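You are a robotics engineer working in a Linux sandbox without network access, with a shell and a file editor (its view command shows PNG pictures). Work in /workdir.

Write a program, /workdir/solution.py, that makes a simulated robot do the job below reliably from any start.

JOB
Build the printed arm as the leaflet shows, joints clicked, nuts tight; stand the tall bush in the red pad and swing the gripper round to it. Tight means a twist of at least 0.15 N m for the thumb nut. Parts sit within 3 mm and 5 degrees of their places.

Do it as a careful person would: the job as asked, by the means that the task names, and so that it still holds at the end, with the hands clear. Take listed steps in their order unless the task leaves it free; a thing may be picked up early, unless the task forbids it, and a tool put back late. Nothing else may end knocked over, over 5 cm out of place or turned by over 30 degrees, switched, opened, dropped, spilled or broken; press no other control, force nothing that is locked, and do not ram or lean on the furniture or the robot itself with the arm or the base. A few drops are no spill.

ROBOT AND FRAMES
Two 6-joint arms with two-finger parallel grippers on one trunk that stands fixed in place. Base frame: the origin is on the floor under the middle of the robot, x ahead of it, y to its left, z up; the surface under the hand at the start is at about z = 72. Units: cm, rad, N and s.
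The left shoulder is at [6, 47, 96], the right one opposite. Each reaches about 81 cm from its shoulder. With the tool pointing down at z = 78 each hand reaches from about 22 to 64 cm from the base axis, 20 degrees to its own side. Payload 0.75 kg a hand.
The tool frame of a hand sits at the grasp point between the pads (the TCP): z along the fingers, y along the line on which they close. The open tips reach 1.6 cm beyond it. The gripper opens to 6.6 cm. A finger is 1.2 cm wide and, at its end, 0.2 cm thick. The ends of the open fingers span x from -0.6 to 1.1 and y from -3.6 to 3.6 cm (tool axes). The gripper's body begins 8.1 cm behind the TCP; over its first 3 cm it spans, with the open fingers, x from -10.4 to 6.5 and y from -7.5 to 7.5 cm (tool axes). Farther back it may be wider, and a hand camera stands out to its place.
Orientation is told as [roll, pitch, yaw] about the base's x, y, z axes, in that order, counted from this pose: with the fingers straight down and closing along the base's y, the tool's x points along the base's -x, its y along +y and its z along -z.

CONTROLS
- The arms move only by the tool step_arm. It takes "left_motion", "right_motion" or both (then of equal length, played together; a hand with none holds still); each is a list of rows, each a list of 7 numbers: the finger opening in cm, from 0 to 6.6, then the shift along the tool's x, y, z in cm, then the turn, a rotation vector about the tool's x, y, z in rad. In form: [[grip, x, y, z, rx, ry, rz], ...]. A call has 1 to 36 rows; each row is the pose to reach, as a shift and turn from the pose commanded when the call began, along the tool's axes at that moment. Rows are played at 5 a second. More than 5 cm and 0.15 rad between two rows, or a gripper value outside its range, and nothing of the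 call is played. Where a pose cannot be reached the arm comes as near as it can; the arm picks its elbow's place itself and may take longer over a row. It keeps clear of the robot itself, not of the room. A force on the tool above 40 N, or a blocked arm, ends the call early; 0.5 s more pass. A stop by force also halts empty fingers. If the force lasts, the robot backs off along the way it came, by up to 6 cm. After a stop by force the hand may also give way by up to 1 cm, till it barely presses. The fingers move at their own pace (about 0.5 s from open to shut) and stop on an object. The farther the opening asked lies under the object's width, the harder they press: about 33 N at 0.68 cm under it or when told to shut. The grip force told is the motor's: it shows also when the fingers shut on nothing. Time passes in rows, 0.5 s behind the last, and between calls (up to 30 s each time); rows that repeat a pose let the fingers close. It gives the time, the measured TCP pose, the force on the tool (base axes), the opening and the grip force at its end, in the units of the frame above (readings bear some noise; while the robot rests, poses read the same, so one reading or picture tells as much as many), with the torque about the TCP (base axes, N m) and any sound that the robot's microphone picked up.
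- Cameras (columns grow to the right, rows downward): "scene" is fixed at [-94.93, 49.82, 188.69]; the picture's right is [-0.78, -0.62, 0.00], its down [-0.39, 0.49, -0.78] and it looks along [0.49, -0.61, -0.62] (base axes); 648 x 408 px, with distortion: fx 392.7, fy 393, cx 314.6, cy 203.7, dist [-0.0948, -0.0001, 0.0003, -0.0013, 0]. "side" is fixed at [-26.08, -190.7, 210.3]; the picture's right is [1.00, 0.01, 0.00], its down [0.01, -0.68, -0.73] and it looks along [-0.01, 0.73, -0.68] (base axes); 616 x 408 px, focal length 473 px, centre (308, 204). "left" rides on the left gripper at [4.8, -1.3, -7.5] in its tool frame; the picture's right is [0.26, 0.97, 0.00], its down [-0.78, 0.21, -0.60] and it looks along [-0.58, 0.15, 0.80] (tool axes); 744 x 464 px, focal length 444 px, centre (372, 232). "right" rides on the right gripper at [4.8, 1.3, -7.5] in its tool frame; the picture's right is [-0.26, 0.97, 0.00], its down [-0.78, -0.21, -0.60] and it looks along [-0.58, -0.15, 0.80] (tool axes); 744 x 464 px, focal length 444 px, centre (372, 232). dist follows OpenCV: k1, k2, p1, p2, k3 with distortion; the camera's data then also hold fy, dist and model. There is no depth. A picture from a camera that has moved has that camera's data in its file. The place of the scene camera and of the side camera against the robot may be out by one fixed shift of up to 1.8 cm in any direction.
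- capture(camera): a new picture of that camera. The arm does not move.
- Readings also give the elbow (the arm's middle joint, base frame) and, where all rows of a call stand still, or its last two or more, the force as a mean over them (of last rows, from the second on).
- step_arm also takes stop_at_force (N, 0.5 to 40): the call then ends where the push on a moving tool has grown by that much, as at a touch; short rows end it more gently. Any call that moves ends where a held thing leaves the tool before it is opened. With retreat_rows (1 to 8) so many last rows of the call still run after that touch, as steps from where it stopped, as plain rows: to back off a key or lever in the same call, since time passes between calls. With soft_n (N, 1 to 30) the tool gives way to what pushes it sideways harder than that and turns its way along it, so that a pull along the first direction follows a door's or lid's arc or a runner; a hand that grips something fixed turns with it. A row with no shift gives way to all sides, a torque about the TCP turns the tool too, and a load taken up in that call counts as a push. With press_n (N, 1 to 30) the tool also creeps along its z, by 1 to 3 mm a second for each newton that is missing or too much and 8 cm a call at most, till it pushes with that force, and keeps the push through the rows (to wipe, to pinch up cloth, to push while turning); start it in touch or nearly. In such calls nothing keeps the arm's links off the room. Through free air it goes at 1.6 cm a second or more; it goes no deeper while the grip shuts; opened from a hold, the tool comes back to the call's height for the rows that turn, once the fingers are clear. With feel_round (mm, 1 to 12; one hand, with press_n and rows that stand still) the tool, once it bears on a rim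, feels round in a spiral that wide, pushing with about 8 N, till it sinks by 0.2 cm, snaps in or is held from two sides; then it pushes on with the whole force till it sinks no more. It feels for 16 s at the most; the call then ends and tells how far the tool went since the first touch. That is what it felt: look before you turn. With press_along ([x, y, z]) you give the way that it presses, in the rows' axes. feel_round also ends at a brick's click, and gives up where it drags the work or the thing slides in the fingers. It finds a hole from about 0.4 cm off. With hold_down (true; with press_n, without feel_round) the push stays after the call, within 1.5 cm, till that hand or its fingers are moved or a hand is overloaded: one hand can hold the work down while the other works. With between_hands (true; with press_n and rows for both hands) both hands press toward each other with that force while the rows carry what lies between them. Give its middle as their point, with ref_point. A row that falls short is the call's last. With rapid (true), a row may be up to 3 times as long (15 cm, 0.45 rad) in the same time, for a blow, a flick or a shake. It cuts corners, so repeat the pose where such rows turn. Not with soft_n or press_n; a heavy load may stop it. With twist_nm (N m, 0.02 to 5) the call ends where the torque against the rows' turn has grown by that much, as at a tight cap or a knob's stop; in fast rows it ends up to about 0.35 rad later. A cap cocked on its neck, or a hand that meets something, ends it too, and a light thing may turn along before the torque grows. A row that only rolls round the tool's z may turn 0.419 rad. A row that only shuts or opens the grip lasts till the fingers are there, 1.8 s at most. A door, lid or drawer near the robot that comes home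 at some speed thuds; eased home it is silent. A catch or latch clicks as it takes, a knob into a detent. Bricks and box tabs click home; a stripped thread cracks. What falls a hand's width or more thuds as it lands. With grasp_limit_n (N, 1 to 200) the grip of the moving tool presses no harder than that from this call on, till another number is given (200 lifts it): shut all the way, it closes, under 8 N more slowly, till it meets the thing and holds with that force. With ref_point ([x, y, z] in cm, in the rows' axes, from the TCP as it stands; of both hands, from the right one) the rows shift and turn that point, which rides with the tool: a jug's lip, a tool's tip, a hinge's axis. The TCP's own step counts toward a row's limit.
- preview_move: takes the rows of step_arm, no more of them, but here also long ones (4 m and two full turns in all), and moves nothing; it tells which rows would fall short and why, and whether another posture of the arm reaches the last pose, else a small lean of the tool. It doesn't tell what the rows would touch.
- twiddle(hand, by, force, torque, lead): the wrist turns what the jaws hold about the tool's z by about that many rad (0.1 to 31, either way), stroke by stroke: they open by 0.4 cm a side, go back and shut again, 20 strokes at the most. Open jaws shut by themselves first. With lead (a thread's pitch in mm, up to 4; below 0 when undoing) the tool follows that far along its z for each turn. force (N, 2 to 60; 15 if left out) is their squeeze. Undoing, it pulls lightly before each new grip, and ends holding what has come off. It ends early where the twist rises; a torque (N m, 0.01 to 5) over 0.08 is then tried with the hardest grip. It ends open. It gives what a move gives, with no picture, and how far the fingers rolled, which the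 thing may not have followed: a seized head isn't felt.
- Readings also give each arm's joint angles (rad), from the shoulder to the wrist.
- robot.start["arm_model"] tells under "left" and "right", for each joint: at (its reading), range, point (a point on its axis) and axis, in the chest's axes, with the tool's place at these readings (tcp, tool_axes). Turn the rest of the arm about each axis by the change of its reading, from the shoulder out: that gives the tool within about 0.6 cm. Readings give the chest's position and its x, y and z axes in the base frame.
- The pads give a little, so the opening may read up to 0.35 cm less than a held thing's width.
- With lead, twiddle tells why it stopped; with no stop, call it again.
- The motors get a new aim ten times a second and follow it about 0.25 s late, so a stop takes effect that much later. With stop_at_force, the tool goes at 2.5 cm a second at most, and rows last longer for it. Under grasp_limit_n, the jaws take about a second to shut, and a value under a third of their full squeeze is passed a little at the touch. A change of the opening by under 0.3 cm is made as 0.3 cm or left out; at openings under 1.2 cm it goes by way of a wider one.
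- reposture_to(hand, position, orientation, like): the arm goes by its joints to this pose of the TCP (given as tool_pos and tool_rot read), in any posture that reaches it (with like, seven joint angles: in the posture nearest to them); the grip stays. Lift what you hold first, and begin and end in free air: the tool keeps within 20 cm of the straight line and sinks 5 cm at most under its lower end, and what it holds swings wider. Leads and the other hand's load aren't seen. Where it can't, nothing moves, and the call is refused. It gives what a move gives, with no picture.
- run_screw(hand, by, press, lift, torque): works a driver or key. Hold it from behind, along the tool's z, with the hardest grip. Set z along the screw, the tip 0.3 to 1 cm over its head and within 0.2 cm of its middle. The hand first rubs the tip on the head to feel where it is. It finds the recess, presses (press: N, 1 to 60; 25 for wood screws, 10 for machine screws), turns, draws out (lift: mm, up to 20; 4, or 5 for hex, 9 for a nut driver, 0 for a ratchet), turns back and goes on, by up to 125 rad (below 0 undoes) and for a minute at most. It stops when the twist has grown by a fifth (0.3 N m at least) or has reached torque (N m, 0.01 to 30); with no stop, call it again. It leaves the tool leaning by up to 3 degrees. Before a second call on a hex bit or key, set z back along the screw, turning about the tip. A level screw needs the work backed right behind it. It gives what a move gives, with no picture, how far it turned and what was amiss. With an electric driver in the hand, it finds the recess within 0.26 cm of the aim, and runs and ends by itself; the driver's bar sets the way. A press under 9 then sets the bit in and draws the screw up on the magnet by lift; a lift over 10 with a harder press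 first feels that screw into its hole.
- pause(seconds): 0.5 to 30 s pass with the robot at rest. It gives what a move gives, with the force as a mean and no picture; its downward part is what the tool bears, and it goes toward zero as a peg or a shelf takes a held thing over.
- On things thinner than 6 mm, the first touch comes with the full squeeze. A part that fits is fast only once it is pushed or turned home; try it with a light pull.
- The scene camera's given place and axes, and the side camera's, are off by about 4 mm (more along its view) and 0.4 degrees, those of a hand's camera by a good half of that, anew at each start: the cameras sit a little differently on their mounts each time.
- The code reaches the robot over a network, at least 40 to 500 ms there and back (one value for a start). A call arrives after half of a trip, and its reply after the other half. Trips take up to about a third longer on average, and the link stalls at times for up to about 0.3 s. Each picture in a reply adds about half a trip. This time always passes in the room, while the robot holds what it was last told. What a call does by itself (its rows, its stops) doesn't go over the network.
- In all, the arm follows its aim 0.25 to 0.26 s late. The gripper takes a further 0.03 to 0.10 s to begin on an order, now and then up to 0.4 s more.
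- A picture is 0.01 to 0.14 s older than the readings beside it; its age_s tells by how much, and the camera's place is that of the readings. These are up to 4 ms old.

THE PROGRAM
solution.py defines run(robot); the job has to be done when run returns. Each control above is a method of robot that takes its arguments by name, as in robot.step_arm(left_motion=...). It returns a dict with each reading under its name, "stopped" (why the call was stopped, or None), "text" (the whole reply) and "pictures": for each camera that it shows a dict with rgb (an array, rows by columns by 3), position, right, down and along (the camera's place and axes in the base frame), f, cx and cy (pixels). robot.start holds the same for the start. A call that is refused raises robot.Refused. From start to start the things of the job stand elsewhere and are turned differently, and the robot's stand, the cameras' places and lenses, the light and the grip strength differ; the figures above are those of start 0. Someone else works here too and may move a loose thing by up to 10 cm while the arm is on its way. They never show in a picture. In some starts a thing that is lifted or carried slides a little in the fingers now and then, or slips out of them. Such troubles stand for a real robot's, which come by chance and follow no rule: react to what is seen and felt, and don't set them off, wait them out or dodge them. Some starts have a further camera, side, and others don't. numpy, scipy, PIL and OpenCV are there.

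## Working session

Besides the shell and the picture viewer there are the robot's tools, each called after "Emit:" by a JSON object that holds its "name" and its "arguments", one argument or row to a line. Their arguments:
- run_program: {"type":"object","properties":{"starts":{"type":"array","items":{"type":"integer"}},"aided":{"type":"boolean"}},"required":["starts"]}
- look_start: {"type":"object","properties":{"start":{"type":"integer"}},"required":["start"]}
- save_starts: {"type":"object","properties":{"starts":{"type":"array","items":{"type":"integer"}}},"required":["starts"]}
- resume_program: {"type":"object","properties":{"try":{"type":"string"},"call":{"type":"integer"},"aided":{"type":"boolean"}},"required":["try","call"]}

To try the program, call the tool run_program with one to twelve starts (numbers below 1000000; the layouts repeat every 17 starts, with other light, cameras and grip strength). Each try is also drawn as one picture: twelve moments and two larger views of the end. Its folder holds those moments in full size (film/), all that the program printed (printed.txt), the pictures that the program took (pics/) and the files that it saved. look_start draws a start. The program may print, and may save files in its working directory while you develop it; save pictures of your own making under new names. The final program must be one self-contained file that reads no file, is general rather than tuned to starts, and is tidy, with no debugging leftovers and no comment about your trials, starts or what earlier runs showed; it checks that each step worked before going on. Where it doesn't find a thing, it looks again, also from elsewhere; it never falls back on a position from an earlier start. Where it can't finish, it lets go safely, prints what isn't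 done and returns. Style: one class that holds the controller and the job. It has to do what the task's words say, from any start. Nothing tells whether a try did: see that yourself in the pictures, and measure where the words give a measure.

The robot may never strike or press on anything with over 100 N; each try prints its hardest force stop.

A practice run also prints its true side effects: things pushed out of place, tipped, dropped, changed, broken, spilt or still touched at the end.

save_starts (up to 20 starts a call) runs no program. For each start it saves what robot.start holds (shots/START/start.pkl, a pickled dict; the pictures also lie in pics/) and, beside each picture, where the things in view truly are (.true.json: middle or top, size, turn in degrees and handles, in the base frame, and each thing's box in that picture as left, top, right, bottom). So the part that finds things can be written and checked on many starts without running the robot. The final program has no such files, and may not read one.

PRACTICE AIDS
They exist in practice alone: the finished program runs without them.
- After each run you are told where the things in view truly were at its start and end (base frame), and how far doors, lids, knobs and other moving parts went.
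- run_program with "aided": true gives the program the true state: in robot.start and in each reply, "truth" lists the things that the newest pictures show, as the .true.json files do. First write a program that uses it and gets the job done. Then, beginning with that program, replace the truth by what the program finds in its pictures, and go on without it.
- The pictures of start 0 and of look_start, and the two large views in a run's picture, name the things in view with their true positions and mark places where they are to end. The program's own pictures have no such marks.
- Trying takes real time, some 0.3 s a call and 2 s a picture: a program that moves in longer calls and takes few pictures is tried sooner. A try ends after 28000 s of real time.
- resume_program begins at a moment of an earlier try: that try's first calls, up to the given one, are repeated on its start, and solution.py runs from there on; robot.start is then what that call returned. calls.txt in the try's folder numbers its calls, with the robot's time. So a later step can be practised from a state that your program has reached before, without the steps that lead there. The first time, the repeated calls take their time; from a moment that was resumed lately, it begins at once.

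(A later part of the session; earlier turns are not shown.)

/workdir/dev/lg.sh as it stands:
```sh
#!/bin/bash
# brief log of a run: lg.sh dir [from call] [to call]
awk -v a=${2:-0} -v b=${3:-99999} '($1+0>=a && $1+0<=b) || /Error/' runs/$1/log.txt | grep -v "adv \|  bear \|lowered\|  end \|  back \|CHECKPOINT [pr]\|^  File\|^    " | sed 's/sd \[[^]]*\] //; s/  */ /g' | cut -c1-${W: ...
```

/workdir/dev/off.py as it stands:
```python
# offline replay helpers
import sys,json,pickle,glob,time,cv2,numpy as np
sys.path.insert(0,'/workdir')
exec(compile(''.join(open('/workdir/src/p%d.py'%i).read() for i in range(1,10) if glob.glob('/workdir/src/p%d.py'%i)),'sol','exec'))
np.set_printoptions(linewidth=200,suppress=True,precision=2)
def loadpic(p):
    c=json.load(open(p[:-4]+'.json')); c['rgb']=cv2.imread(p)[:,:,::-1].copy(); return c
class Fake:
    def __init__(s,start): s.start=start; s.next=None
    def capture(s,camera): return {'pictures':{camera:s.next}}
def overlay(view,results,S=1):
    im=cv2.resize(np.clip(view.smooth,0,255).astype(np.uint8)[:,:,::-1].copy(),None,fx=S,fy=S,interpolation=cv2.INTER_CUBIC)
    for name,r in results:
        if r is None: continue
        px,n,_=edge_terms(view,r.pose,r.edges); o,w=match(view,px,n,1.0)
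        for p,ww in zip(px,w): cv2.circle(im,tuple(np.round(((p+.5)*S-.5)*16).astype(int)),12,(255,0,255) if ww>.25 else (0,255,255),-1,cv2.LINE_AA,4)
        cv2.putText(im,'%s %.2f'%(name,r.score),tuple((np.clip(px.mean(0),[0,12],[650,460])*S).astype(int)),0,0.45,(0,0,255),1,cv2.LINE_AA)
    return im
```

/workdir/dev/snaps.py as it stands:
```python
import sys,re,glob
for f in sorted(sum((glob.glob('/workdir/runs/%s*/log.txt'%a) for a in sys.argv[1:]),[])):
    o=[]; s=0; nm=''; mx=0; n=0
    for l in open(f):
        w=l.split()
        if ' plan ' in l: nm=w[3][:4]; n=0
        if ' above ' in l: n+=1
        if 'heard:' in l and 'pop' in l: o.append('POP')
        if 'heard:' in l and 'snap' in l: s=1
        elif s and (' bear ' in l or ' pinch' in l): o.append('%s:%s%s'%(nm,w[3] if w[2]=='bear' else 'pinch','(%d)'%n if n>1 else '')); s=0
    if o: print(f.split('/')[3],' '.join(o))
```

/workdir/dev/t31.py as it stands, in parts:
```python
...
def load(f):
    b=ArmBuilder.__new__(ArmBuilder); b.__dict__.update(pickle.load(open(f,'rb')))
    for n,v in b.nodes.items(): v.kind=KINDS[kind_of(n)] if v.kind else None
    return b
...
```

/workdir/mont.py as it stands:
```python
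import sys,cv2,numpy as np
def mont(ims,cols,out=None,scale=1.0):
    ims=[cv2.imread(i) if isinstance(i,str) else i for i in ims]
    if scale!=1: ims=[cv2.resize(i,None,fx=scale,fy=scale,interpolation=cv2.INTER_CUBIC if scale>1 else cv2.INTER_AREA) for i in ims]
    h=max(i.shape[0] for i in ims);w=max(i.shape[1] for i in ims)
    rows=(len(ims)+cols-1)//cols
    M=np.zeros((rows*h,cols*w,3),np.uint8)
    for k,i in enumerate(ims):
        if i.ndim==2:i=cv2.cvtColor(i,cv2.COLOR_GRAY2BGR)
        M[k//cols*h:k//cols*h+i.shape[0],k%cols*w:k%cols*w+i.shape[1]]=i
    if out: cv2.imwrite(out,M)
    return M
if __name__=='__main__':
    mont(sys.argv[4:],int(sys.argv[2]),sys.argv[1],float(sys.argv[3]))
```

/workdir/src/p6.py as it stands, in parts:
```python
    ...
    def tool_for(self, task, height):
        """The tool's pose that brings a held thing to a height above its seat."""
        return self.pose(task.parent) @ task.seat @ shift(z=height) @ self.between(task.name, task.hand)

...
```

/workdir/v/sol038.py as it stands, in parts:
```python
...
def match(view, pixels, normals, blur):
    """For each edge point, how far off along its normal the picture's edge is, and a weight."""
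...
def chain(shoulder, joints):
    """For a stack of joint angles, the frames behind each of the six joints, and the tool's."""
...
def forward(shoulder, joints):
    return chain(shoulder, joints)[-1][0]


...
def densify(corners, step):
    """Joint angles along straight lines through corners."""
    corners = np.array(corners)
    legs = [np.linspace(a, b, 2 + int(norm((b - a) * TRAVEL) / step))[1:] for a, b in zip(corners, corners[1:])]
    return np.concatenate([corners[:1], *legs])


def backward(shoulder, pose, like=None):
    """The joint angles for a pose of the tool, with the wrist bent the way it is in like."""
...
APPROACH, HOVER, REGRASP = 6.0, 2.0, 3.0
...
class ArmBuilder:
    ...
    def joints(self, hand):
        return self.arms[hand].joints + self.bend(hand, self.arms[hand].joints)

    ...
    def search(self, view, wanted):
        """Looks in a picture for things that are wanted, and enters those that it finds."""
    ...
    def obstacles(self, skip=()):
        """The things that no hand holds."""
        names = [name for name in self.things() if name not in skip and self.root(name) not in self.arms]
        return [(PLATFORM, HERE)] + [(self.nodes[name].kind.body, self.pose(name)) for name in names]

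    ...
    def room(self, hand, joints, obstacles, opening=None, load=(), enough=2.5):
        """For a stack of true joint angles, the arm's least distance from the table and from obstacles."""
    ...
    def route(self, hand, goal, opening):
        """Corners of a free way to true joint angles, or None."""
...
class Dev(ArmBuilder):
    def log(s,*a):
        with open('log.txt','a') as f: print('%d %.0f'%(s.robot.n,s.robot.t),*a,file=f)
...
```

```bash
cd /workdir; python mont.py v/a.png 2 0.55 runs/038_start12/ov/1658.jpg runs/038_start12/ov/1660.jpg runs/038_start12/ov/1662.jpg runs/038_start12/ov/1670.jpg; cat dev/t31.py; ls runs/038_start12/ck | tail -30 | tr '\n' ' '
```

```text
from off import *
import pickle
def load(f):
    b=ArmBuilder.__new__(ArmBuilder); b.__dict__.update(pickle.load(open(f,'rb')))
    for n,v in b.nodes.items(): v.kind=KINDS[kind_of(n)] if v.kind else None
    return b
if __name__=='__main__':
  for f in('149','160'):
    b=load('/workdir/runs/018_start0/ck/%s.pkl'%f)
    G=b.between('brass nut 1','left'); c=carry(G,jaws(2.1).corners); print(c[np.argsort(c[:,2])[:4]].round(2),np.degrees(np.arccos(-G[2,2])))
    print(b.miss('brass nut 1','foot',shift(-3.7,0,1.2)).round(3), b.pose('brass nut 1')[:3,3],b.pose('foot')[:3,3], b.pose('left')[:3,2])
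1654.pkl 1670.pkl 1712.pkl 1729.pkl 1744.pkl 1904.pkl 1921.pkl 1953.pkl 2083.pkl 2220.pkl 26.pkl 340.pkl 355.pkl 378.pkl 534.pkl 580.pkl 596.pkl 610.pkl 641.pkl 655.pkl 696.pkl 727.pkl 772.pkl 787.pkl 79.pkl 805.pkl 819.pkl 868.pkl 882.pkl 906.pkl 
```

View /workdir/v/a.png

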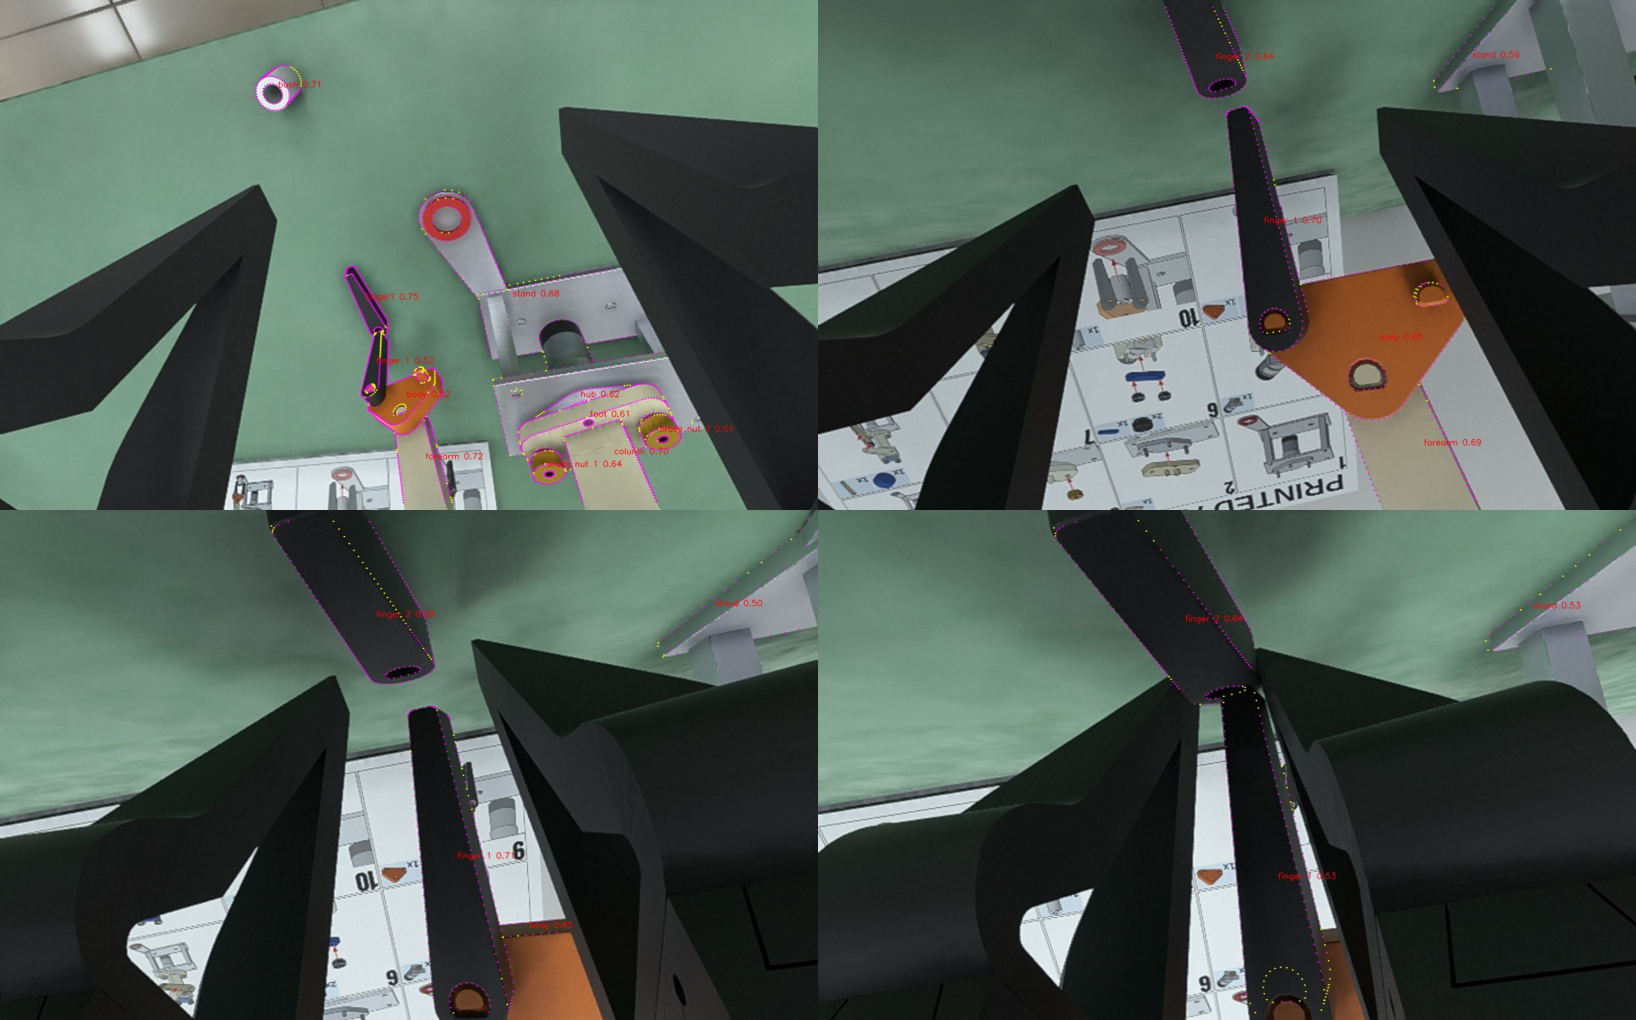

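```bash
cd /workdir/dev; cat off.py | head -30; cat > t48.py <<'E'
from t31 import *
b=load('/workdir/runs/038_start12/ck/1670.pkl'); t=b.task; hand=t.hand
goal=backward(b.arms[hand].shoulder,b.tool_for(t,t.free+HOVER))
way=b.route(hand,goal,b.arms[hand].opening)
path=densify([b.joints(hand),*way],0.04)
P=chain(b.arms[hand].shoulder,path)[-1][:,:3,3]
r=b.room(hand,path,b.obstacles(),None,b.load(hand))
for p,x in list(zip(P,r))[:16]: print(p.round(1),x.round(2))
print(len(way),[forward(b.arms[hand].shoulder,w)[:3,3].round(1) for w in way])
E
python t48.py; cd ..; W=200 dev/lg.sh 038_start14 820 | head -30; grep -n "adv" runs/038_start14/log.txt | awk -F: '{print $2}' | awk '$1>826 && $1<850' | cut -c1-100 | head -20
```

```text
# offline replay helpers
import sys,json,pickle,glob,time,cv2,numpy as np
sys.path.insert(0,'/workdir')
exec(compile(''.join(open('/workdir/src/p%d.py'%i).read() for i in range(1,10) if glob.glob('/workdir/src/p%d.py'%i)),'sol','exec'))
np.set_printoptions(linewidth=200,suppress=True,precision=2)
def loadpic(p):
    c=json.load(open(p[:-4]+'.json')); c['rgb']=cv2.imread(p)[:,:,::-1].copy(); return c
class Fake:
    def __init__(s,start): s.start=start; s.next=None
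    def capture(s,camera): return {'pictures':{camera:s.next}}
def overlay(view,results,S=1):
    im=cv2.resize(np.clip(view.smooth,0,255).astype(np.uint8)[:,:,::-1].copy(),None,fx=S,fy=S,interpolation=cv2.INTER_CUBIC)
    for name,r in results:
        if r is None: continue
        px,n,_=edge_terms(view,r.pose,r.edges); o,w=match(view,px,n,1.0)
        for p,ww in zip(px,w): cv2.circle(im,tuple(np.round(((p+.5)*S-.5)*16).astype(int)),12,(255,0,255) if ww>.25 else (0,255,255),-1,cv2.LINE_AA,4)
        cv2.putText(im,'%s %.2f'%(name,r.score),tuple((np.clip(px.mean(0),[0,12],[650,460])*S).astype(int)),0,0.45,(0,0,255),1,cv2.LINE_AA)
    return im
[ 48.3 -15.4  75.4] -0.25
[ 47.7 -15.4  76.1] 0.02
[ 47.1 -15.4  76.7] 0.54
[ 46.4 -15.4  77.4] 1.07
[ 45.8 -15.5  78. ] 1.58
[ 45.2 -15.5  78.6] 2.06
[ 44.5 -15.6  79.2] 2.5
[ 43.9 -15.7  79.7] 2.5
[ 43.2 -15.9  80.3] 2.5
[ 43.6 -16.4  80.5] 2.5
[ 43.9 -16.9  80.7] 2.5
[ 44.1 -17.4  81. ] 2.5
[ 44.4 -17.9  81.2] 2.5
[ 44.6 -18.5  81.4] 2.5
[ 44.9 -19.   81.6] 2.5
[ 45.1 -19.5  81.8] 2.5
4 [array([ 43.2, -15.9,  80.3]), array([ 45. , -31.8,  86.8]), array([ 38.9, -26. ,  76.4]), array([ 38.9, -26. ,  76.4])]
822 1274 looked [-0.2 0.3 0.6 -1.3 0.6 0. ] hub 0.2 [53.7, -4.2, 97.0] y-75.0 t89
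826 1278 released [-0.5 -0.1 1. -3.1 0. -0. ] hub 0.2 [53.6, -4.2, 97.0] y-75.0 t87
826 1278 score 0.76 [-0.5 -0.1 1. -3.1 0. -0. ] 
826 1278 CHECKPOINT step 6 real 1089 cpu 94
826 1278 NOTE drag clamp right -1.4 [-4. 0. 0.]
843 1316 NOTE drag clamp right -1.4 [-4. 0. 0.]
859 1345 NOTE drag clamp right -1.4 [-4. 0. 0.]
874 1374 NOTE drag clamp right -1.4 [-4. 0. 0.]
891 1405 NOTE drag clamp right -1.4 [-4. 0. 0.]
905 1430 SETBACK the clamp doesn't get to its seat
910 1440 NOTE drag clamp right -1.4 [-4. 0. 0.]
926 1471 NOTE drag clamp right -1.4 [-4. 0. 0.]
942 1501 NOTE drag clamp right -1.4 [-4. 0. 0.]
958 1532 NOTE drag clamp right -1.4 [-4. 0. 0.]
974 1562 NOTE drag clamp right -1.4 [-4. 0. 0.]
988 1589 SETBACK the clamp doesn't get to its seat
993 1599 NOTE drag clamp right -1.4 [-4. 0. 0.]
1009 1628 NOTE drag clamp right -1.4 [-4. 0. 0.]
1025 1659 NOTE drag clamp right -1.4 [-4. 0. 0.]
1041 1689 NOTE drag clamp right -1.4 [-4. 0. 0.]
1056 1718 NOTE drag clamp right -1.4 [-4. 0. 0.]
1070 1744 SETBACK the clamp doesn't get to its seat
1075 1754 NOTE drag clamp right -1.4 [-4. 0. 0.]
1090 1784 NOTE drag clamp right -1.4 [-4. 0. 0.]
1107 1815 NOTE drag clamp right -1.4 [-4. 0. 0.]
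1123 1844 NOTE drag clamp right -1.4 [-4. 0. 0.]
1140 1875 NOTE drag clamp right -1.4 [-4. 0. 0.]
1154 1902 SETBACK the clamp doesn't get to its seat
1159 1912 NOTE drag clamp right -1.4 [-4. 0. 0.]
1175 1942 NOTE drag clamp right -1.4 [-4. 0. 0.]
830 1296      adv 20.7 [-2.4   2.34  0.  ] rest [  2. -12.   4.  -5.  -1.   3.]
831 1297      adv 16.8 [1.18 1.04 0.  ] rest [ -0. -11.  -2.  -0.  -3.   1.]
832 1299      adv 15.1 [ 0.17 -1.06  0.  ] rest [ -1. -11.   0.   5.  -2.   0.]
833 1300      adv 11.9 [ 0.33 -0.72  0.  ] rest [ -0. -11.   2.  -4.   1.   9.]
834 1301      adv 9.2 [-0.09  0.86  0.  ] rest [ -0.  -9.   1. -17.  -2.  17.]
835 1302      adv 6.7 [ 0.39 -2.07  0.  ] rest [ -1. -11.   3.   2.   2.  -5.]
836 1303      adv 4.6 [-0.19 -0.98  0.  ] rest [ -2. -10.   5.  -8.  -1.   7.]
837 1305      adv 4.3 [-1.26 -0.82  0.  ] rest [-0. -6.  4.  9. -1. -8.]
838 1306      adv 4.3 [-1.88 -0.93  0.  ] rest [ 0. -3.  6.  4. -2. -4.]
846 1325      adv 19.6 [2.99 3.29 0.  ] rest [-1. -8. -8. -2.  1.  1.]
847 1326      adv 18.4 [-1.66 -0.28  0.  ] rest [  0. -10.   5. -35.   1.  35.]
848 1328      adv 17.3 [-0.88 -1.99  0.  ] rest [ -2. -10.   8. -22.  -3.  20.]
849 1329      adv 16.4 [-0.48 -3.19  0.  ] rest [-3. -9.  9.  4. -4. -2.]
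```

```bash
cd /workdir; awk '$1>=826 && $1<=862' runs/038_start14/fits.txt | cut -c1-250; python - <<'E'
import json,numpy as np
np.set_printoptions(precision=3,suppress=True,linewidth=200)
for l in open('runs/038_start14/leads.txt'):
    d=json.loads(l)
    if 827<=d[0]<=843: print(d[0],d[1],d[2],d[3],d[4],np.array(d[5]),np.array(d[7]))
E
ls runs/038_start14/ov | awk '$1>"0825" && $1<"0862"' | tr '\n' ' '; python mont.py v/a.png 2 0.55 $(ls runs/038_start14/ov/* | awk -F/ '$4>"0827" && $4<"0862"' | head -4)
```

```text
826 right bracket 0.64 n296 sc0.6 su0.4; motor 0.57 n249 sc1.5 su1.7; stand 0.73 n308 sc0.4 su0.4; column 0.32 n36 sc0.2 su0.4; foot 0.48 n175 sc0.2 su0.2; brass nut 2 0.53 n73 sc0.2 su0.2; brass nut 1 0.33 n44 sc0.2 su0.2
829 right clamp 0.72 n122 sc11.2 su1.4; stand 0.59 n90 sc1.4 su0.8
843 right stand 0.61 n333 sc4.7 su0.3; bracket 0.58 n51 sc1.3 su0.9; column 0.57 n165 sc0.4 su0.6; foot 0.56 n199 sc0.3 su0.4; hub 0.64 n54 sc0.2 su0.3; body 0.66 n207 sc0.4 su0.7; finger 1 0.76 n185 sc0.5 su0.2; brass nut 1 0.59 n100 sc0.2 su1.0; br
845 right clamp 0.73 n145 sc11.0 su1.1; stand 0.62 n93 sc1.7 su0.7
859 right stand 0.61 n333 sc4.6 su0.3; bracket 0.62 n50 sc1.3 su0.7; column 0.57 n165 sc0.4 su0.6; foot 0.55 n199 sc0.3 su0.4; hub 0.65 n51 sc0.2 su0.3; body 0.67 n205 sc0.4 su0.5; finger 1 0.77 n185 sc0.5 su0.2; brass nut 1 0.62 n100 sc0.2 su0.7; br
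861 right clamp 0.73 n112 sc10.7 su1.0; stand 0.63 n93 sc1.8 su0.8
827 left False 0 18 [-0.528 -0.279  1.974  0.045  1.072 -0.013] [-0.014 -0.009 -0.002  0.022  0.01  -0.017]
828 right False 0 31 [ 0.957  0.873  1.504 -1.797  0.348  2.127] [ 0.001  0.    -0.006 -0.006 -0.001  0.008]
830 right False 0 2 [ 0.957  0.874  1.5   -1.797  0.348  2.129] [-0.    -0.    -0.003 -0.003 -0.003  0.001]
831 right False 0 3 [ 0.963  0.881  1.501 -1.805  0.349  2.137] [ 0.002  0.001 -0.009 -0.002 -0.005  0.003]
832 right False 0 3 [ 0.963  0.89   1.49  -1.814  0.35   2.147] [ 0.002  0.001 -0.007  0.003  0.     0.002]
833 right False 0 2 [ 0.963  0.897  1.486 -1.808  0.349  2.145] [ 0.002  0.001 -0.005 -0.005  0.003  0.011]
834 right False 0 2 [ 0.963  0.903  1.485 -1.803  0.355  2.146] [ 0.002  0.003 -0.006 -0.018  0.     0.019]
835 right False 0 3 [ 0.964  0.912  1.479 -1.836  0.35   2.178] [ 0.002  0.001 -0.004  0.    -0.    -0.003]
836 right False 0 3 [ 0.964  0.918  1.476 -1.833  0.358  2.171] [ 0.001  0.002 -0.002 -0.009  0.001  0.009]
837 right False 0 3 [ 0.961  0.919  1.477 -1.858  0.356  2.197] [-0.003  0.006 -0.003  0.007 -0.003 -0.006]
838 right False 0 2 [ 0.961  0.921  1.475 -1.856  0.358  2.196] [-0.002  0.009 -0.001  0.003 -0.004 -0.002]
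839 right True 0 4 [ 0.959  0.921  1.479 -1.883  0.358  2.214] [-0.001  0.007  0.017  0.012 -0.003  0.001]
840 right True 0 10 [ 1.027  0.889  1.59  -1.936  0.418  2.328] [ 0.003 -0.025  0.007 -0.007  0.006  0.009]
841 right False 0 5 [ 1.027  0.819  1.624 -1.836  0.406  2.221] [-0.001 -0.029  0.005  0.004 -0.007 -0.007]
842 right False 0 16 [ 1.039  0.481  1.194 -0.06   1.382  0.768] [-0.005  0.006 -0.016  0.01   0.008 -0.006]
0825.jpg 0826.jpg 0829.jpg 0843.jpg 0845.jpg 0859.jpg 0861.jpg 
```

View /workdir/v/a.png

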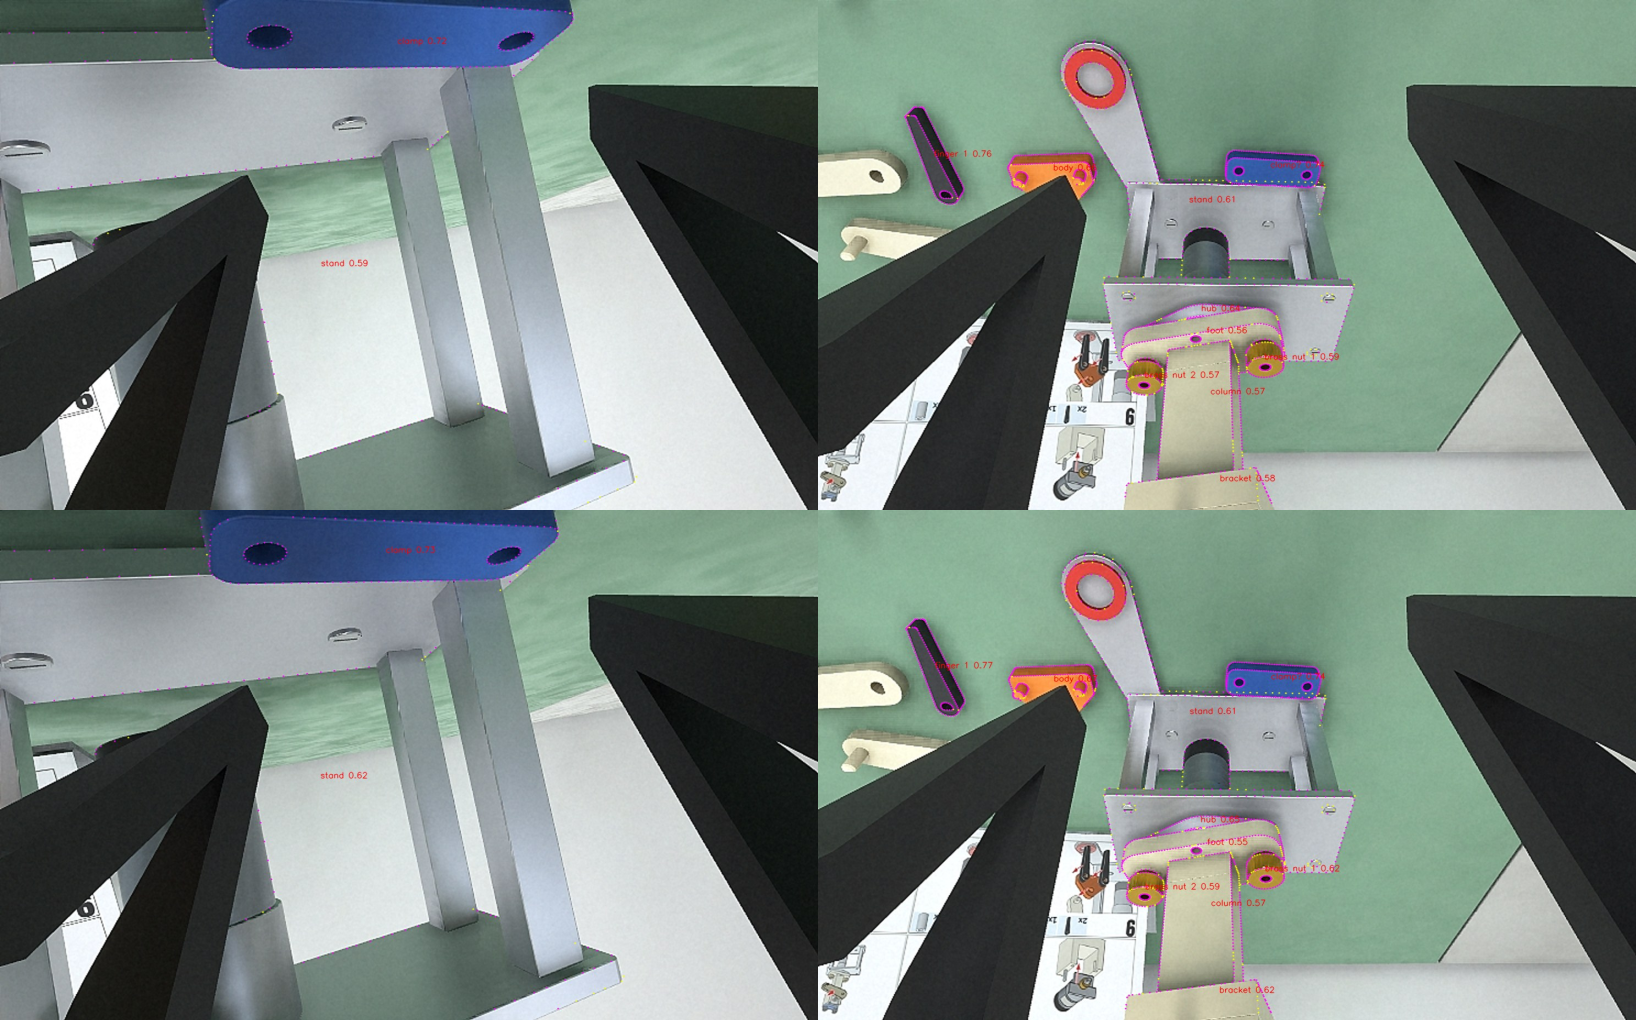

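```bash
cd /workdir; for s in 13 15 17 18 19 21 24 26; do echo "== $s: $(grep CHECKPOINT runs/038_start$s/log.txt | grep step | awk '{printf "%s:%s ", $5, $2}')"; grep -E "SETBACK|NOTE|stopped|thud|pop|FAILED" runs/038_start$s/log.txt | sed 's/  */ /g' | cut -c1-130 | head -12; done; python dev/snaps.py 038 | head -30
```

```text
== 13: 1:220 2:649 3:997 4:1075 5:1176 6:1346 7:1527 8:2058 9:2621 10:2724 11:2826 12:2901 13:2988 14:3073 15:3151 16:3212 
756 1447 SETBACK the clamp has been moved
== 15: 1:115 2:528 3:853 4:967 5:1090 6:1218 7:1292 8:2241 9:2629 10:2722 11:2821 12:2888 13:2969 14:3037 15:3104 16:3155 
1388 2253 SETBACK the black nut has been moved
== 17: 1:130 2:552 3:936 4:1060 5:1142 6:1336 7:1418 8:1932 9:2344 10:2448 11:2557 12:2635 13:2730 14:2819 15:2888 16:2949 
== 18: 1:101 2:466 3:774 4:876 5:1022 6:1158 7:1288 8:1716 9:2066 10:2145 11:2224 12:2289 13:2357 14:2422 15:2519 16:2559 
== 19: 1:98 2:452 3:736 4:831 5:914 6:1028 7:1094 8:1494 9:1859 10:1987 11:2060 12:2116 13:2187 14:2248 15:2303 16:2349 
1215 1869 SETBACK the upper arm has been moved
1575 2375 ! step_arm stopped in row 4 (left hand): the force on the tool passed its limit at 40 N (the readings are from after the
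== 21: 1:102 2:466 3:792 4:892 5:966 6:1071 7:1137 8:1605 9:1984 10:2451 11:2539 12:2599 13:2685 14:2754 15:2809 16:2854 
1317 2133 ! step_arm stopped in row 2 (right hand): the force on the tool passed its limit at 40 N (the readings are from after th
1354 2197 ! step_arm stopped in row 4 (right hand): the force on the tool passed its limit at 42 N (the readings are from after th
1392 2262 ! step_arm stopped in row 3 (right hand): the force on the tool passed its limit at 40 N (the readings are from after th
1396 2267 SETBACK the upper arm doesn't go on
1426 2328 NOTE inspected upper arm [30.5 13.8 1. 2. 0. ]
== 24: 1:110 2:500 3:889 4:951 5:1065 6:1181 7:1268 8:2010 9:2404 10:2471 11:2550 12:2604 13:2651 14:2705 15:2753 16:2791 
== 26: 1:137 2:678 3:1088 4:1173 5:1270 6:1457 7:1579 8:2332 9:2809 10:2963 11:3053 12:3129 13:3210 14:3285 15:3413 16:3468 
1906 3545 ! step_arm stopped in row 4 (left hand): the force on the tool passed its limit at 40 N (the readings are from after the
038_start12 brac:2 brac:19 fore:2 cap:2 cap:10 fing:2 POP fing:2
038_start13 brac:2 moto:2 fore:2 fore:10 cap:10 fing:2 fing:2 bush:2
038_start14 colu:13 moto:2
038_start15 colu:16 moto:2 fore:2 cap:2 cap:10 fing:2 fing:10 bush:2
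038_start17 colu:13 moto:2 fore:2 cap:2 cap:10 fing:2 fing:2 fing:10
038_start18 brac:2 moto:2 fore:2 fore:10 body:2 body:10 fing:10 fing:10
038_start19 colu:13 moto:2 fore:2 fore:10 cap:5 fing:2 fing:10 fing:10
038_start20 brac:2 moto:2(2)
038_start21 colu:13 moto:2 fore:2 fore:10 cap:10 fing:2 fing:2 fing:10
038_start24 colu:13 brac:16 uppe:10 fore:10 cap:10 body:10 fing:10 bush:2
038_start26 brac:2 moto:2 fore:2 cap:2 cap:10 body:10 fing:10 bush:2
```

```bash
cd /workdir; W=130 dev/lg.sh 038_start21 1275 1470 | head -64; W=130 dev/lg.sh 038_start19 1545 | head -24
```

```text
1275 2055 rock 10 [ 0.2 0.3 -1.5 0.1 -0.2 -0.3] F [-10. 0. -2.]
1277 2061 rock 13 [ 0.1 0.2 -3.8 0.2 0.1 -0.4] F [-13. -1. -2.]
1279 2067 rock 16 [ 0.3 0. -6.2 0. -0.2 -0.5] F [-16. 1. -2.]
1282 2069 looked [-0.2 0.9 -6. -0. -0.5 -0.6] hub -0.6 [49.6, -4.8, 96.2] y-75.0 t90
1290 2084 above [-2.2 0.6 24.5 0.9 -0.2 -1. ] hub -0.9 [47.3, -5.3, 96.3] y-74.0 t90
1302 2098 looked [ 0.2 -0. 8.2 -0.2 1.5 -0.5] hub -0.7 [49.0, -5.1, 96.3] y-74.0 t89
1307 2109 rock 10 [ 0.5 -0.2 0.3 0. -0.1 -0.6] F [-8. 4. -4.]
1309 2115 rock 13 [-0.2 -0.3 -0.5 -0.1 -0.1 -0.8] F [-22. -9. -1.]
1311 2120 rock 16 [-0.3 -0.3 -0.6 -0.4 -0. -1.1] F [-25. -11. 2.]
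1313 2126 rock 19 [-0.3 -0.2 -0.7 -0.3 -0.2 -1.4] F [-26. -8. 2.]
1315 2130 rock 22 [-0.5 -0.3 -0.9 -0.5 -0.2 -1.3] F [-30. -13. 2.]
1317 2133 ! step_arm stopped in row 2 (right hand): the force on the tool passed its limit at 40 N (the readings are from after th
1317 2133 rock 25 [ 0. -0.4 0.3 0. -0.5 -1.1] F [-8. -7. -1.]
1320 2134 looked [-0.4 0. 2.8 0.5 1.6 -2.2] hub -1.1 [49.5, -4.8, 96.2] y-75.0 t90
1327 2148 above [ 1.9 0.6 19.7 -1.2 -0. -0.4] hub -0.9 [47.9, -5.5, 96.5] y-76.0 t89
1342 2166 looked [ 0.1 0.1 3.1 -0.2 -0.7 -1.4] hub -0.9 [49.4, -4.9, 96.3] y-76.0 t90
1344 2174 rock 10 [-0.2 -0.4 2.8 -0.1 -0.2 -1.1] F [-15. -5. -2.]
1346 2179 rock 13 [-0.6 -0.3 2.5 -0.2 -0.2 -1.1] F [-17. -2. -0.]
1348 2185 rock 16 [-0.6 -0.2 2.5 -0.3 -0.1 -1.6] F [-21. -4. -0.]
1350 2190 rock 19 [-0.8 -0.2 2.2 -0.4 -0.2 -1.7] F [-23. -4. 0.]
1352 2195 rock 22 [-0.7 -0.2 2. -0.4 -0.2 -1.9] F [-28. -10. 1.]
1354 2197 ! step_arm stopped in row 4 (right hand): the force on the tool passed its limit at 42 N (the readings are from after th
1354 2197 rock 25 [-0.5 -0.7 3.3 1.1 -0.4 -1.4] F [-9. -9. 1.]
1357 2198 looked [-0.2 -0.5 3.9 0.9 0.4 -1.8] hub -1.6 [49.3, -4.8, 96.2] y-76.0 t91
1367 2216 above [ 3.2 1.8 19.3 -0.4 1.6 0.2] hub -1.7 [48.0, -5.4, 96.7] y-75.0 t90
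1379 2230 looked [ 1.6 -0.3 4.7 0. -0.1 -1.2] hub -1.6 [49.2, -4.9, 96.3] y-76.0 t90
1382 2239 rock 10 [ 1.3 -0.4 3.5 -0.1 -0.1 -0.9] F [-13. -3. -1.]
1384 2245 rock 13 [ 1. -0. 3.1 -0.2 -0.2 -1.1] F [-16. -4. 1.]
1386 2250 rock 16 [ 1. -0.1 2.8 -0.3 -0.3 -1.3] F [-22. -7. 0.]
1388 2255 rock 19 [ 1. -0.4 3. -0.4 -0.3 -1.7] F [-21. -3. 0.]
1390 2260 rock 22 [ 0.7 -0.5 2.5 -0.5 -0.1 -1.4] F [-26. -9. 0.]
1392 2262 ! step_arm stopped in row 3 (right hand): the force on the tool passed its limit at 40 N (the readings are from after th
1392 2262 rock 25 [ 1. -0.7 3.9 0.4 -0.7 -1.3] F [-10. -9. 1.]
1395 2264 looked [ 0.8 -0.2 4. 0.6 0.3 -1.9] hub -2.0 [49.3, -4.8, 96.2] y-76.0 t90
1396 2267 SETBACK the upper arm doesn't go on
1426 2328 NOTE inspected upper arm [30.5 13.8 1. 2. 0. ]
1456 2377 plan upper arm to motor 2.8 right w4.0 t0 r0
1469 2396 picked open 3.88 inhand [-0.1 -0.1 0.9 -0.2 0.1 -0.5]
1549 2337 above [ 0. 0.7 11.3 -0.1 0.5 0.5] hub 2.2 [40.8, -6.7, 75.3] y99.0 t0
1557 2346 looked [-1.6 0.6 1. 0.1 0.9 -0. ] hub 1.9 [40.9, -6.6, 74.3] y98.0 t0
1560 2349 released [-0. 1. 0.1 0.1 1. 0.2] hub 1.9 [40.7, -6.7, 74.2] y104.0 t0
1560 2349 score 0.73 [-0. 1. 0.1 0.1 1. 0.2] 
1560 2349 CHECKPOINT step 16 real 2456 cpu 140
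1560 2349 swing left 3.6 w3.8 t80 r0 span 52 go -46.0 [ 0. 0. 0. -0. 0. -0.] 
1574 2374 swung -39.9 -40.3 go -5.3 [-0. 0. -0. 0. -0. -0.] 
1575 2375 ! step_arm stopped in row 4 (left hand): the force on the tool passed its limit at 40 N (the readings are from after the
1577 2377 swung -5.1 -4.7 go -0.3 [ 0. 0. -0. 0.1 -0. -0. ] 
1582 2383 swung -0.8 -0.7 go -0.1 [ 0. 0. 0. 0.1 0. -0. ] 
1588 2387 swing left 0.1 [ 0. 0. 0. 0.2 0. -0. ] 
1590 2387 ALL DONE
```

```bash
cd /workdir; python - <<'E'
import json,numpy as np
np.set_printoptions(precision=3,suppress=True,linewidth=200)
for run,a,b in(('19',1566,1586),('26',1898,1910)):
  for l in open('runs/038_start%s/leads.txt'%run):
    d=json.loads(l)
    if a<=d[0]<=b and d[1]=='left': print(d[0],d[1],d[2],d[4],np.array(d[5]),np.array(d[7]))
E
W=130 dev/lg.sh 038_start21 1469 1500 | head -12;  W=130 dev/lg.sh 038_start21 1235 1276 | head -12; grep -h "swing \|swung" runs/038_*/log.txt | sed 's/\[.*//; s/  */ /g' | awk '{$1="";$2=""; printf "%s;", $0; if ($3=="swing" && $5!~/^[0-9.]+$/ || NF<=5) print ""}' | head -20
```

```text
1566 left False 3 [-1.122  1.122  0.78   1.424  1.312 -1.827] [ 0.002 -0.004  0.01   0.011 -0.002 -0.013]
1567 left False 3 [-1.114  1.121  0.788  1.432  1.306 -1.828] [-0.001  0.002  0.001  0.005  0.003  0.001]
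1568 left False 3 [-1.111  1.127  0.789  1.432  1.306 -1.819] [ 0.001 -0.001  0.001  0.001 -0.002 -0.004]
1569 left False 3 [-1.107  1.133  0.779  1.427  1.301 -1.819] [ 0.002 -0.007  0.007  0.006 -0.006 -0.012]
1570 left False 3 [-1.1    1.134  0.772  1.43   1.288 -1.819] [ 0.001 -0.009  0.012  0.012  0.001 -0.012]
1571 left False 2 [-1.1    1.134  0.782  1.433  1.291 -1.82 ] [ 0.001 -0.009  0.003  0.012  0.006 -0.005]
1572 left False 2 [-1.1    1.135  0.78   1.435  1.29  -1.817] [ 0.002 -0.009  0.005  0.009  0.007 -0.008]
1574 left False 18 [-0.94   0.741  1.599  2.306  0.695 -2.523] [-0.003 -0.03   0.022 -0.003  0.007 -0.006]
1577 left False 5 [-0.904  0.731  1.635  2.5    0.666 -2.659] [-0.003 -0.037  0.032  0.001 -0.003 -0.007]
1582 left False 3 [-0.898  0.727  1.642  2.531  0.66  -2.68 ] [-0.003 -0.036  0.037  0.007  0.001 -0.014]
1585 left False 2 [-0.897  0.727  1.643  2.536  0.66  -2.684] [-0.004 -0.036  0.036  0.003  0.002 -0.01 ]
1586 left False 7 [-0.944  0.593  1.916  2.556  0.772 -2.753] [-0.013 -0.046  0.021 -0.022  0.009  0.009]
1898 left False 3 [-0.968  0.984  1.103  1.77   0.904  1.104] [ 0.003 -0.003 -0.009  0.002  0.001  0.003]
1899 left False 2 [-0.969  0.986  1.099  1.766  0.905  1.109] [ 0.003 -0.004 -0.006  0.005 -0.    -0.002]
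1901 left False 11 [-0.855  0.848  1.397  2.4    0.642  0.622] [ 0.003 -0.032  0.015  0.004 -0.003 -0.003]
1906 left False 5 [-0.837  0.836  1.42   2.506  0.617  0.544] [0. 0. 0. 0. 0. 0.]
1909 left False 4 [-0.822  0.832  1.432  2.594  0.605  0.477] [ 0.003 -0.025  0.015  0.012 -0.006 -0.01 ]
1469 2396 picked open 3.88 inhand [-0.1 -0.1 0.9 -0.2 0.1 -0.5]
1480 2414 above [-1.2 1.4 19. 0. -0. -0.1] hub -2.1 [47.8, -5.1, 96.5] y-76.0 t90
1495 2431 looked [-0. 0.2 1.2 0.2 -0.1 -0.3] hub -2.0 [49.5, -4.8, 96.4] y-76.0 t90
1497 2439 rock 10 [-0.4 -0.6 -1.2 -0. -0.1 0.1] F [-12. -4. -0.]
1499 2444 ! step_arm heard: snap ['heard', 'stops so far']
1499 2444 rock 13 [-0.4 -0.5 -4.5 -0. -0. 0.1] F [-6. 9. -4.]
1246 2006 picked open 3.88 inhand [ 0.5 -0.1 -0.2 0.3 -0.1 0.6]
1258 2031 above [ 0.1 -0.8 18.7 0.2 -0.9 -0.2] hub -1.1 [47.6, -5.2, 96.2] y-79.0 t89
1272 2046 looked [-0.1 0.5 1.4 -0. 0.6 -0.6] hub -0.6 [49.6, -4.8, 96.4] y-76.0 t90
1275 2055 rock 10 [ 0.2 0.3 -1.5 0.1 -0.2 -0.3] F [-10. 0. -2.]
  swing left 3.2 w3.8 t70 r3 span 52 go -46.2;  swung -39.8 -39.5 go -5.9;  swung -5.1 -5.3 go 0.2;  swing left 0.2;
  swing left 1.0 w2.4 t55 r3 span 16 go 10.7;  swung 10.4 10.2 go 0.1;  swing left 0.8;
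  swing left 1.3 w2.4 t80 r3 span 32 go -47.1;  swung -32.1 -31.8 go -13.4;  swing left -15.7;
  swing left 1.2 w3.8 t80 r3 span 24 go -15.7;  swung -9.9 -9.7 go -6.0;  swung -6.3 -6.6 go 0.3;  swing left 0.4;
  swing left 1.3 w2.4 t80 r3 span 28 go -44.9;  swung -28.1 -27.5 go -16.6;  swing left -17.0;
  swing left 1.3 w3.8 t80 r3 span 24 go -17.0;  swung -11.2 -10.7 go -6.2;  swung -5.8 -5.8 go 0.0;  swing left 0.3;
  swing left 1.0 w2.4 t55 r3 span 16 go 9.8;  swung 9.8 9.4 go 0.4;  swing left 0.6;
  swing left 1.3 w2.4 t80 r3 span 28 go -46.7;  swung -28.1 -27.9 go -17.1;  swing left -18.3;
  swing left 1.3 w3.8 t80 r3 span 24 go -18.3;  swung -12.5 -12.5 go -5.7;  swung -5.4 -5.8 go 0.4;  swing left 0.4;
  swing left 3.6 w3.8 t80 r0 span 52 go -46.0;  swung -39.9 -40.3 go -5.3;  swung -5.1 -4.7 go -0.3;  swung -0.8 -0.7 go -0.1;  swing left 0.1;
  swing left 1.3 w2.4 t80 r3 span 28 go -46.4;  swung -28.1 -28.1 go -17.4;  swing left -18.2;
  swing left 1.3 w3.8 t80 r3 span 24 go -18.2;  swung -12.5 -12.5 go -5.7;  swung -5.5 -5.5 go 0.1;  swing left -0.1;
  swing right 1.4 w3.8 t80 r3 span 20 go -45.7;  swung -20.1 -19.6 go -25.6;  swing left -25.7;
  swing left 1.6 w3.8 t80 r3 span 32 go -25.7;  swung -19.8 -19.3 go -6.2;  swung -5.2 -5.3 go 0.1;  swing left 0.1;
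  swing right 1.4 w3.8 t80 r3 span 20 go -47.1;  swung -20.1 -19.7 go -26.4;  swing left -26.6;
  swing left 1.6 w3.8 t80 r3 span 32 go -26.6;  swung -20.5 -20.4 go -5.8;  swung -5.4 -2.6 go -2.8;  swung -2.3 -2.0 go -0.3;  swing left -0.3;
```

```bash
cd /workdir; cat > dev/rocks.py <<'E'
import re,sys,glob,collections
rows=collections.defaultdict(list)
for f in sorted(sum((glob.glob('/workdir/runs/%s*/log.txt'%p) for p in sys.argv[2:]),[])):
    cur=None
    for l in open(f):
        m=re.search(r'plan .*?([a-z ]+?)(?: \d)? to (\w+)[a-z ]* [\d.]+ (.*)',l)
        if ' plan ' in l:
            kind=l.split(' plan ')[1].strip(); cur=[f.split('/')[-2][1:].replace('start',''),re.sub(r' @\[.*?\]','',kind).split()[-4:]]; name=re.match(r'\[?\s*([a-z ]+?)( \d)? to',kind.strip()); 
            if name: rows[name.group(1)].append(cur)
        m=re.search(r' (bear|rock) (\d+) \[(.*?)\]',l)
        if cur and m and int(m.group(2))>=10: cur.append('%s%s:%s'%(m.group(1)[0],m.group(2),m.group(3).split()[2]))
        if cur and 'heard: snap' in l: cur.append('SNAP')
        if cur and ' above ' in l: cur.append('|')
for k in sys.argv[1].split(','):
    print('==',k)
    for r in rows[k]:
        if len(r)>2: print(r[0],' '.join(r[1]),' '.join(r[2:])[:150])
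E
python dev/rocks.py "upper arm,column,bracket" 038; grep -h -o "grasp_force[^,]*" runs/038_start21/calls.txt | head -3; head -c 600 runs/038_start21/calls.txt
```

```text
== upper arm
38_12 right w4.0 t10 r0 | b10:3.7 b10:2.4 b10:1.1 b10:1. b10:1.4 r10:-0.8 b13:-1.1 SNAP r13:-4.1
38_13 right w4.0 t20 r0 | b10:0.3 b10:0.2 b10:0.9 r10:-1.5 b13:-1.6 SNAP r13:-3.9
38_15 right w4.0 t20 r0 | b10:0.1 b10:0. b10:0.9 r10:-0.8 b13:-1.1 SNAP r13:-3.7
38_17 right w4.0 t10 r0 | b10:4. b10:3.5 b10:1.6 b10:0.8 b10:0.6 r10:-1.2 b13:-1.6 SNAP r13:-4.2
38_18 right w4.0 t20 r0 | b10:0.9 b10:0.7 b10:0.4 b10:0.3 SNAP r10:-2.3
38_19 right w4.0 t0 r0 | b10:0.8 b10:0.9 r10:-0.6 b13:-0.8 SNAP r13:-3.6
38_21 right w4.0 t20 r0 | b10:1.2 b10:1. b10:0.8 b10:0.7 r10:-1.5 b13:-1.8 r13:-3.8 b16:-4.1 r16:-6.2 | b10:6.5 b10:6. b10:4.4 b10:2.8 b10:2.3 r10:0.3 b13:0. r13:-0.5 b16:-0.
38_21 right w4.0 t0 r0 | b10:1.8 b10:1.2 b10:0.9 b10:0.9 r10:-1.2 b13:-1.5 SNAP r13:-4.5
38_24 right w4.0 t42 r3 | SNAP b10:-0.4
38_26 right w4.0 t10 r0 | b10:-0. b10:-0. b10:0.4 b10:0.3 r10:-1.8 b13:-2.1 SNAP r13:-5.2
== column
38_12 left w2.4 t48 r0 | b10:0.8 b10:0.6 SNAP r10:-1.2
38_13 left w2.4 t42 r0 | b10:0.6 b10:1.1 r10:1.3 b13:0.9 SNAP r13:-1.
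38_14 left w2.4 t55 r0 | b10:0.4 b10:0.7 b10:0.7 r10:0.7 SNAP b13:0.2
38_15 left w2.4 t48 r0 | b10:0.4 b10:1.1 b10:1.1 r10:1.2 b13:1. r13:0.8 SNAP b16:-0.4
38_17 left w2.4 t42 r0 | b10:0.7 b10:0.9 b10:0.9 r10:1. SNAP b13:0.2
38_18 left w2.4 t48 r0 | b10:1. b10:1.3 b10:1.2 r10:1.3 b13:1.1 SNAP r13:-0.9
38_19 left w2.4 t42 r0 | b10:0.1 b10:0.6 r10:0.7 SNAP b13:-0.2
38_20 left w2.4 t55 r0 | b10:0.8 SNAP
38_21 left w2.4 t42 r0 | b10:0.9 b10:1.1 r10:1. SNAP b13:0.3
38_24 left w2.4 t55 r0 | b10:0.9 b10:1.7 b10:1.7 r10:1.7 SNAP b13:0.8
38_26 left w2.4 t55 r0 | b10:0.5 b10:1.2 b10:1.1 r10:1.1 b13:0.8 SNAP r13:-0.9
== bracket
38_12 left w5.2 t48 r0 | b10:1.3 b10:1.8 r10:1.8 b13:1.7 r13:1.7 b16:1.7 r16:1.6 SNAP b19:0.9
38_13 left w5.2 t42 r0 | b10:0.6 b10:0.7 r10:0.8 b13:0.7 r13:0.7 b16:0.6 SNAP r16:-1.
38_14 left w5.2 t48 r0 | b10:0.5 b10:0.4 r10:0.4 b13:0.4 r13:0.3 b16:0.3 r16:0.2 b19:0.1 SNAP r19:-1.4
38_15 left w5.2 t48 r0 | b10:0.9 b10:1.3 r10:1.4 b13:1.1 r13:1.3 b16:1.2 r16:1.3 b19:1. SNAP r19:-1.
38_17 left w1.2 t70 r0 | b10:0.5 b10:0.4 SNAP
38_18 left w5.2 t48 r0 | b10:1.7 b10:1.9 r10:1.9 b13:1.8 r13:1.8 b16:1.8 r16:1.8 b19:1.7 SNAP r19:0.2
38_19 left w5.2 t42 r0 | b10:0.9 b10:1.3 r10:1.4 b13:1.3 r13:1.4 b16:1.1 r16:1.2 b19:1. SNAP r19:-0.3
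38_20 left w5.2 t48 r0 | b10:1.2 b10:1.3 r10:1.4 b13:1.1 r13:1.1 b16:1. r16:1. b19:0.8 r19:0.6 b22:0.5 SNAP r22:-1.8
38_21 left w5.2 t48 r0 | b10:1.3 b10:2. r10:1.9 b13:2. r13:1.8 b16:1.8 SNAP r16:0.3
38_24 right w1.2 t55 r0 | b10:0. b10:0.5 b10:0.4 r10:0.4 b13:0.2 r13:0.2 SNAP b16:-0.5
38_26 left w5.2 t55 r0 | b10:1.2 b10:1.7 r10:1.7 b13:1.7 r13:1.6 b16:1.5 r16:1.5 b19:1.5 SNAP r19:0.1
1 2.3 s step_arm
2 4.0 s step_arm
3 4.1 s capture
4 9.2 s step_arm
5 9.3 s capture
6 15.7 s step_arm
7 15.9 s capture
8 20.7 s step_arm
9 20.9 s capture
10 23.1 s step_arm
11 23.2 s capture
12 25.9 s step_arm
13 26.1 s capture
14 28.5 s step_arm
15 31.1 s step_arm
16 31.3 s capture
17 35.1 s step_arm
18 35.3 s capture
19 42.5 s step_arm
20 42.6 s capture
21 45.1 s step_arm
22 45.2 s capture
23 47.2 s step_arm
24 47.4 s capture
25 49.8 s step_arm
26 49.9 s capture
27 54.4 s step_arm
28 54.5 s capture
29 57.0 s step_arm
30 57.2 s capture
31 58.6 s step_arm
32 59.6 s step_arm
33 60.9 s step_arm
3
```

```bash
cd /workdir; ls runs/038_start20/ runs/038_start20/film | head -30; ls runs/038_start20/pics | wc -l; ls runs/038_start20/pics | head -5; cat dev/t47.py; python - <<'E'
import json
for f in ('scene','side','left','right'):
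    try:
        d=json.load(open('/workdir/shots/16/pics/000_%s.true.json'%f))
    except Exception as e: print(e); continue
    for t in (d if isinstance(d,list) else d.get('things',d)):
        if 'column' in str(t.get('name')): print(f,t)
    break
E
```

```text
runs/038_start20/:
calls.txt
ck
film
film.png
fits.txt
leads.txt
log.txt
ov
pics
printed.txt
solution.py

runs/038_start20/film:
00_0s.png
01_50s.png
02_99s.png
03_169s.png
04_266s.png
05_411s.png
06_664s.png
07_820s.png
08_1010s.png
09_1245s.png
10_1534s.png
11_1878s.png
712
000_left.json
000_left.png
000_right.json
000_right.png
000_scene.json
from t24 import *
b=world(16)
for s in STEPS[:3]: b.put(b.spare(s.kind)[0],s.parent,s.seat,np.zeros(6))
P=b.pose('column'); h='left'; sh=b.arms[h].shoulder
names=[n for n in b.things() if n!='column']
for pt,w in (((1,0,8.2),.7),((-.9,0,8.2),1.)):
  print(pt)
  for tilt in (52,56,60,65,70,75,80):
    row=''
    for az in range(-67,-20,7):
        T=pinching(carry(P,pt),np.radians(az),np.radians(tilt),0,0); q=backward(sh,T); span=norm(carry(T,-HAND*Z)-sh)
        if span>60.55: row+='           .           '; continue
        r=[(min(b.room(h,backward(sh,T@shift(z=-d))[None],[(b.nodes[n].kind.body,b.pose(n))],w+1.4)[0] for d in(0,1.3,5)),n) for n in names]; m=min(r)
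        row+=' %5.1f %-5s e%.2f w%.2f'%(m[0],m[1][:5],q[2],q[4])
    print(tilt,row)
scene {'name': 'arm column', 'centre': [67.2, -2.2, 76.6], 'size': [3.8, 2.4, 9.3], 'yaw': -127.0, 'tilt': 0, 'foot_top_z': [72.0, 81.3], 'box': [107, 179, 119, 194]}
```

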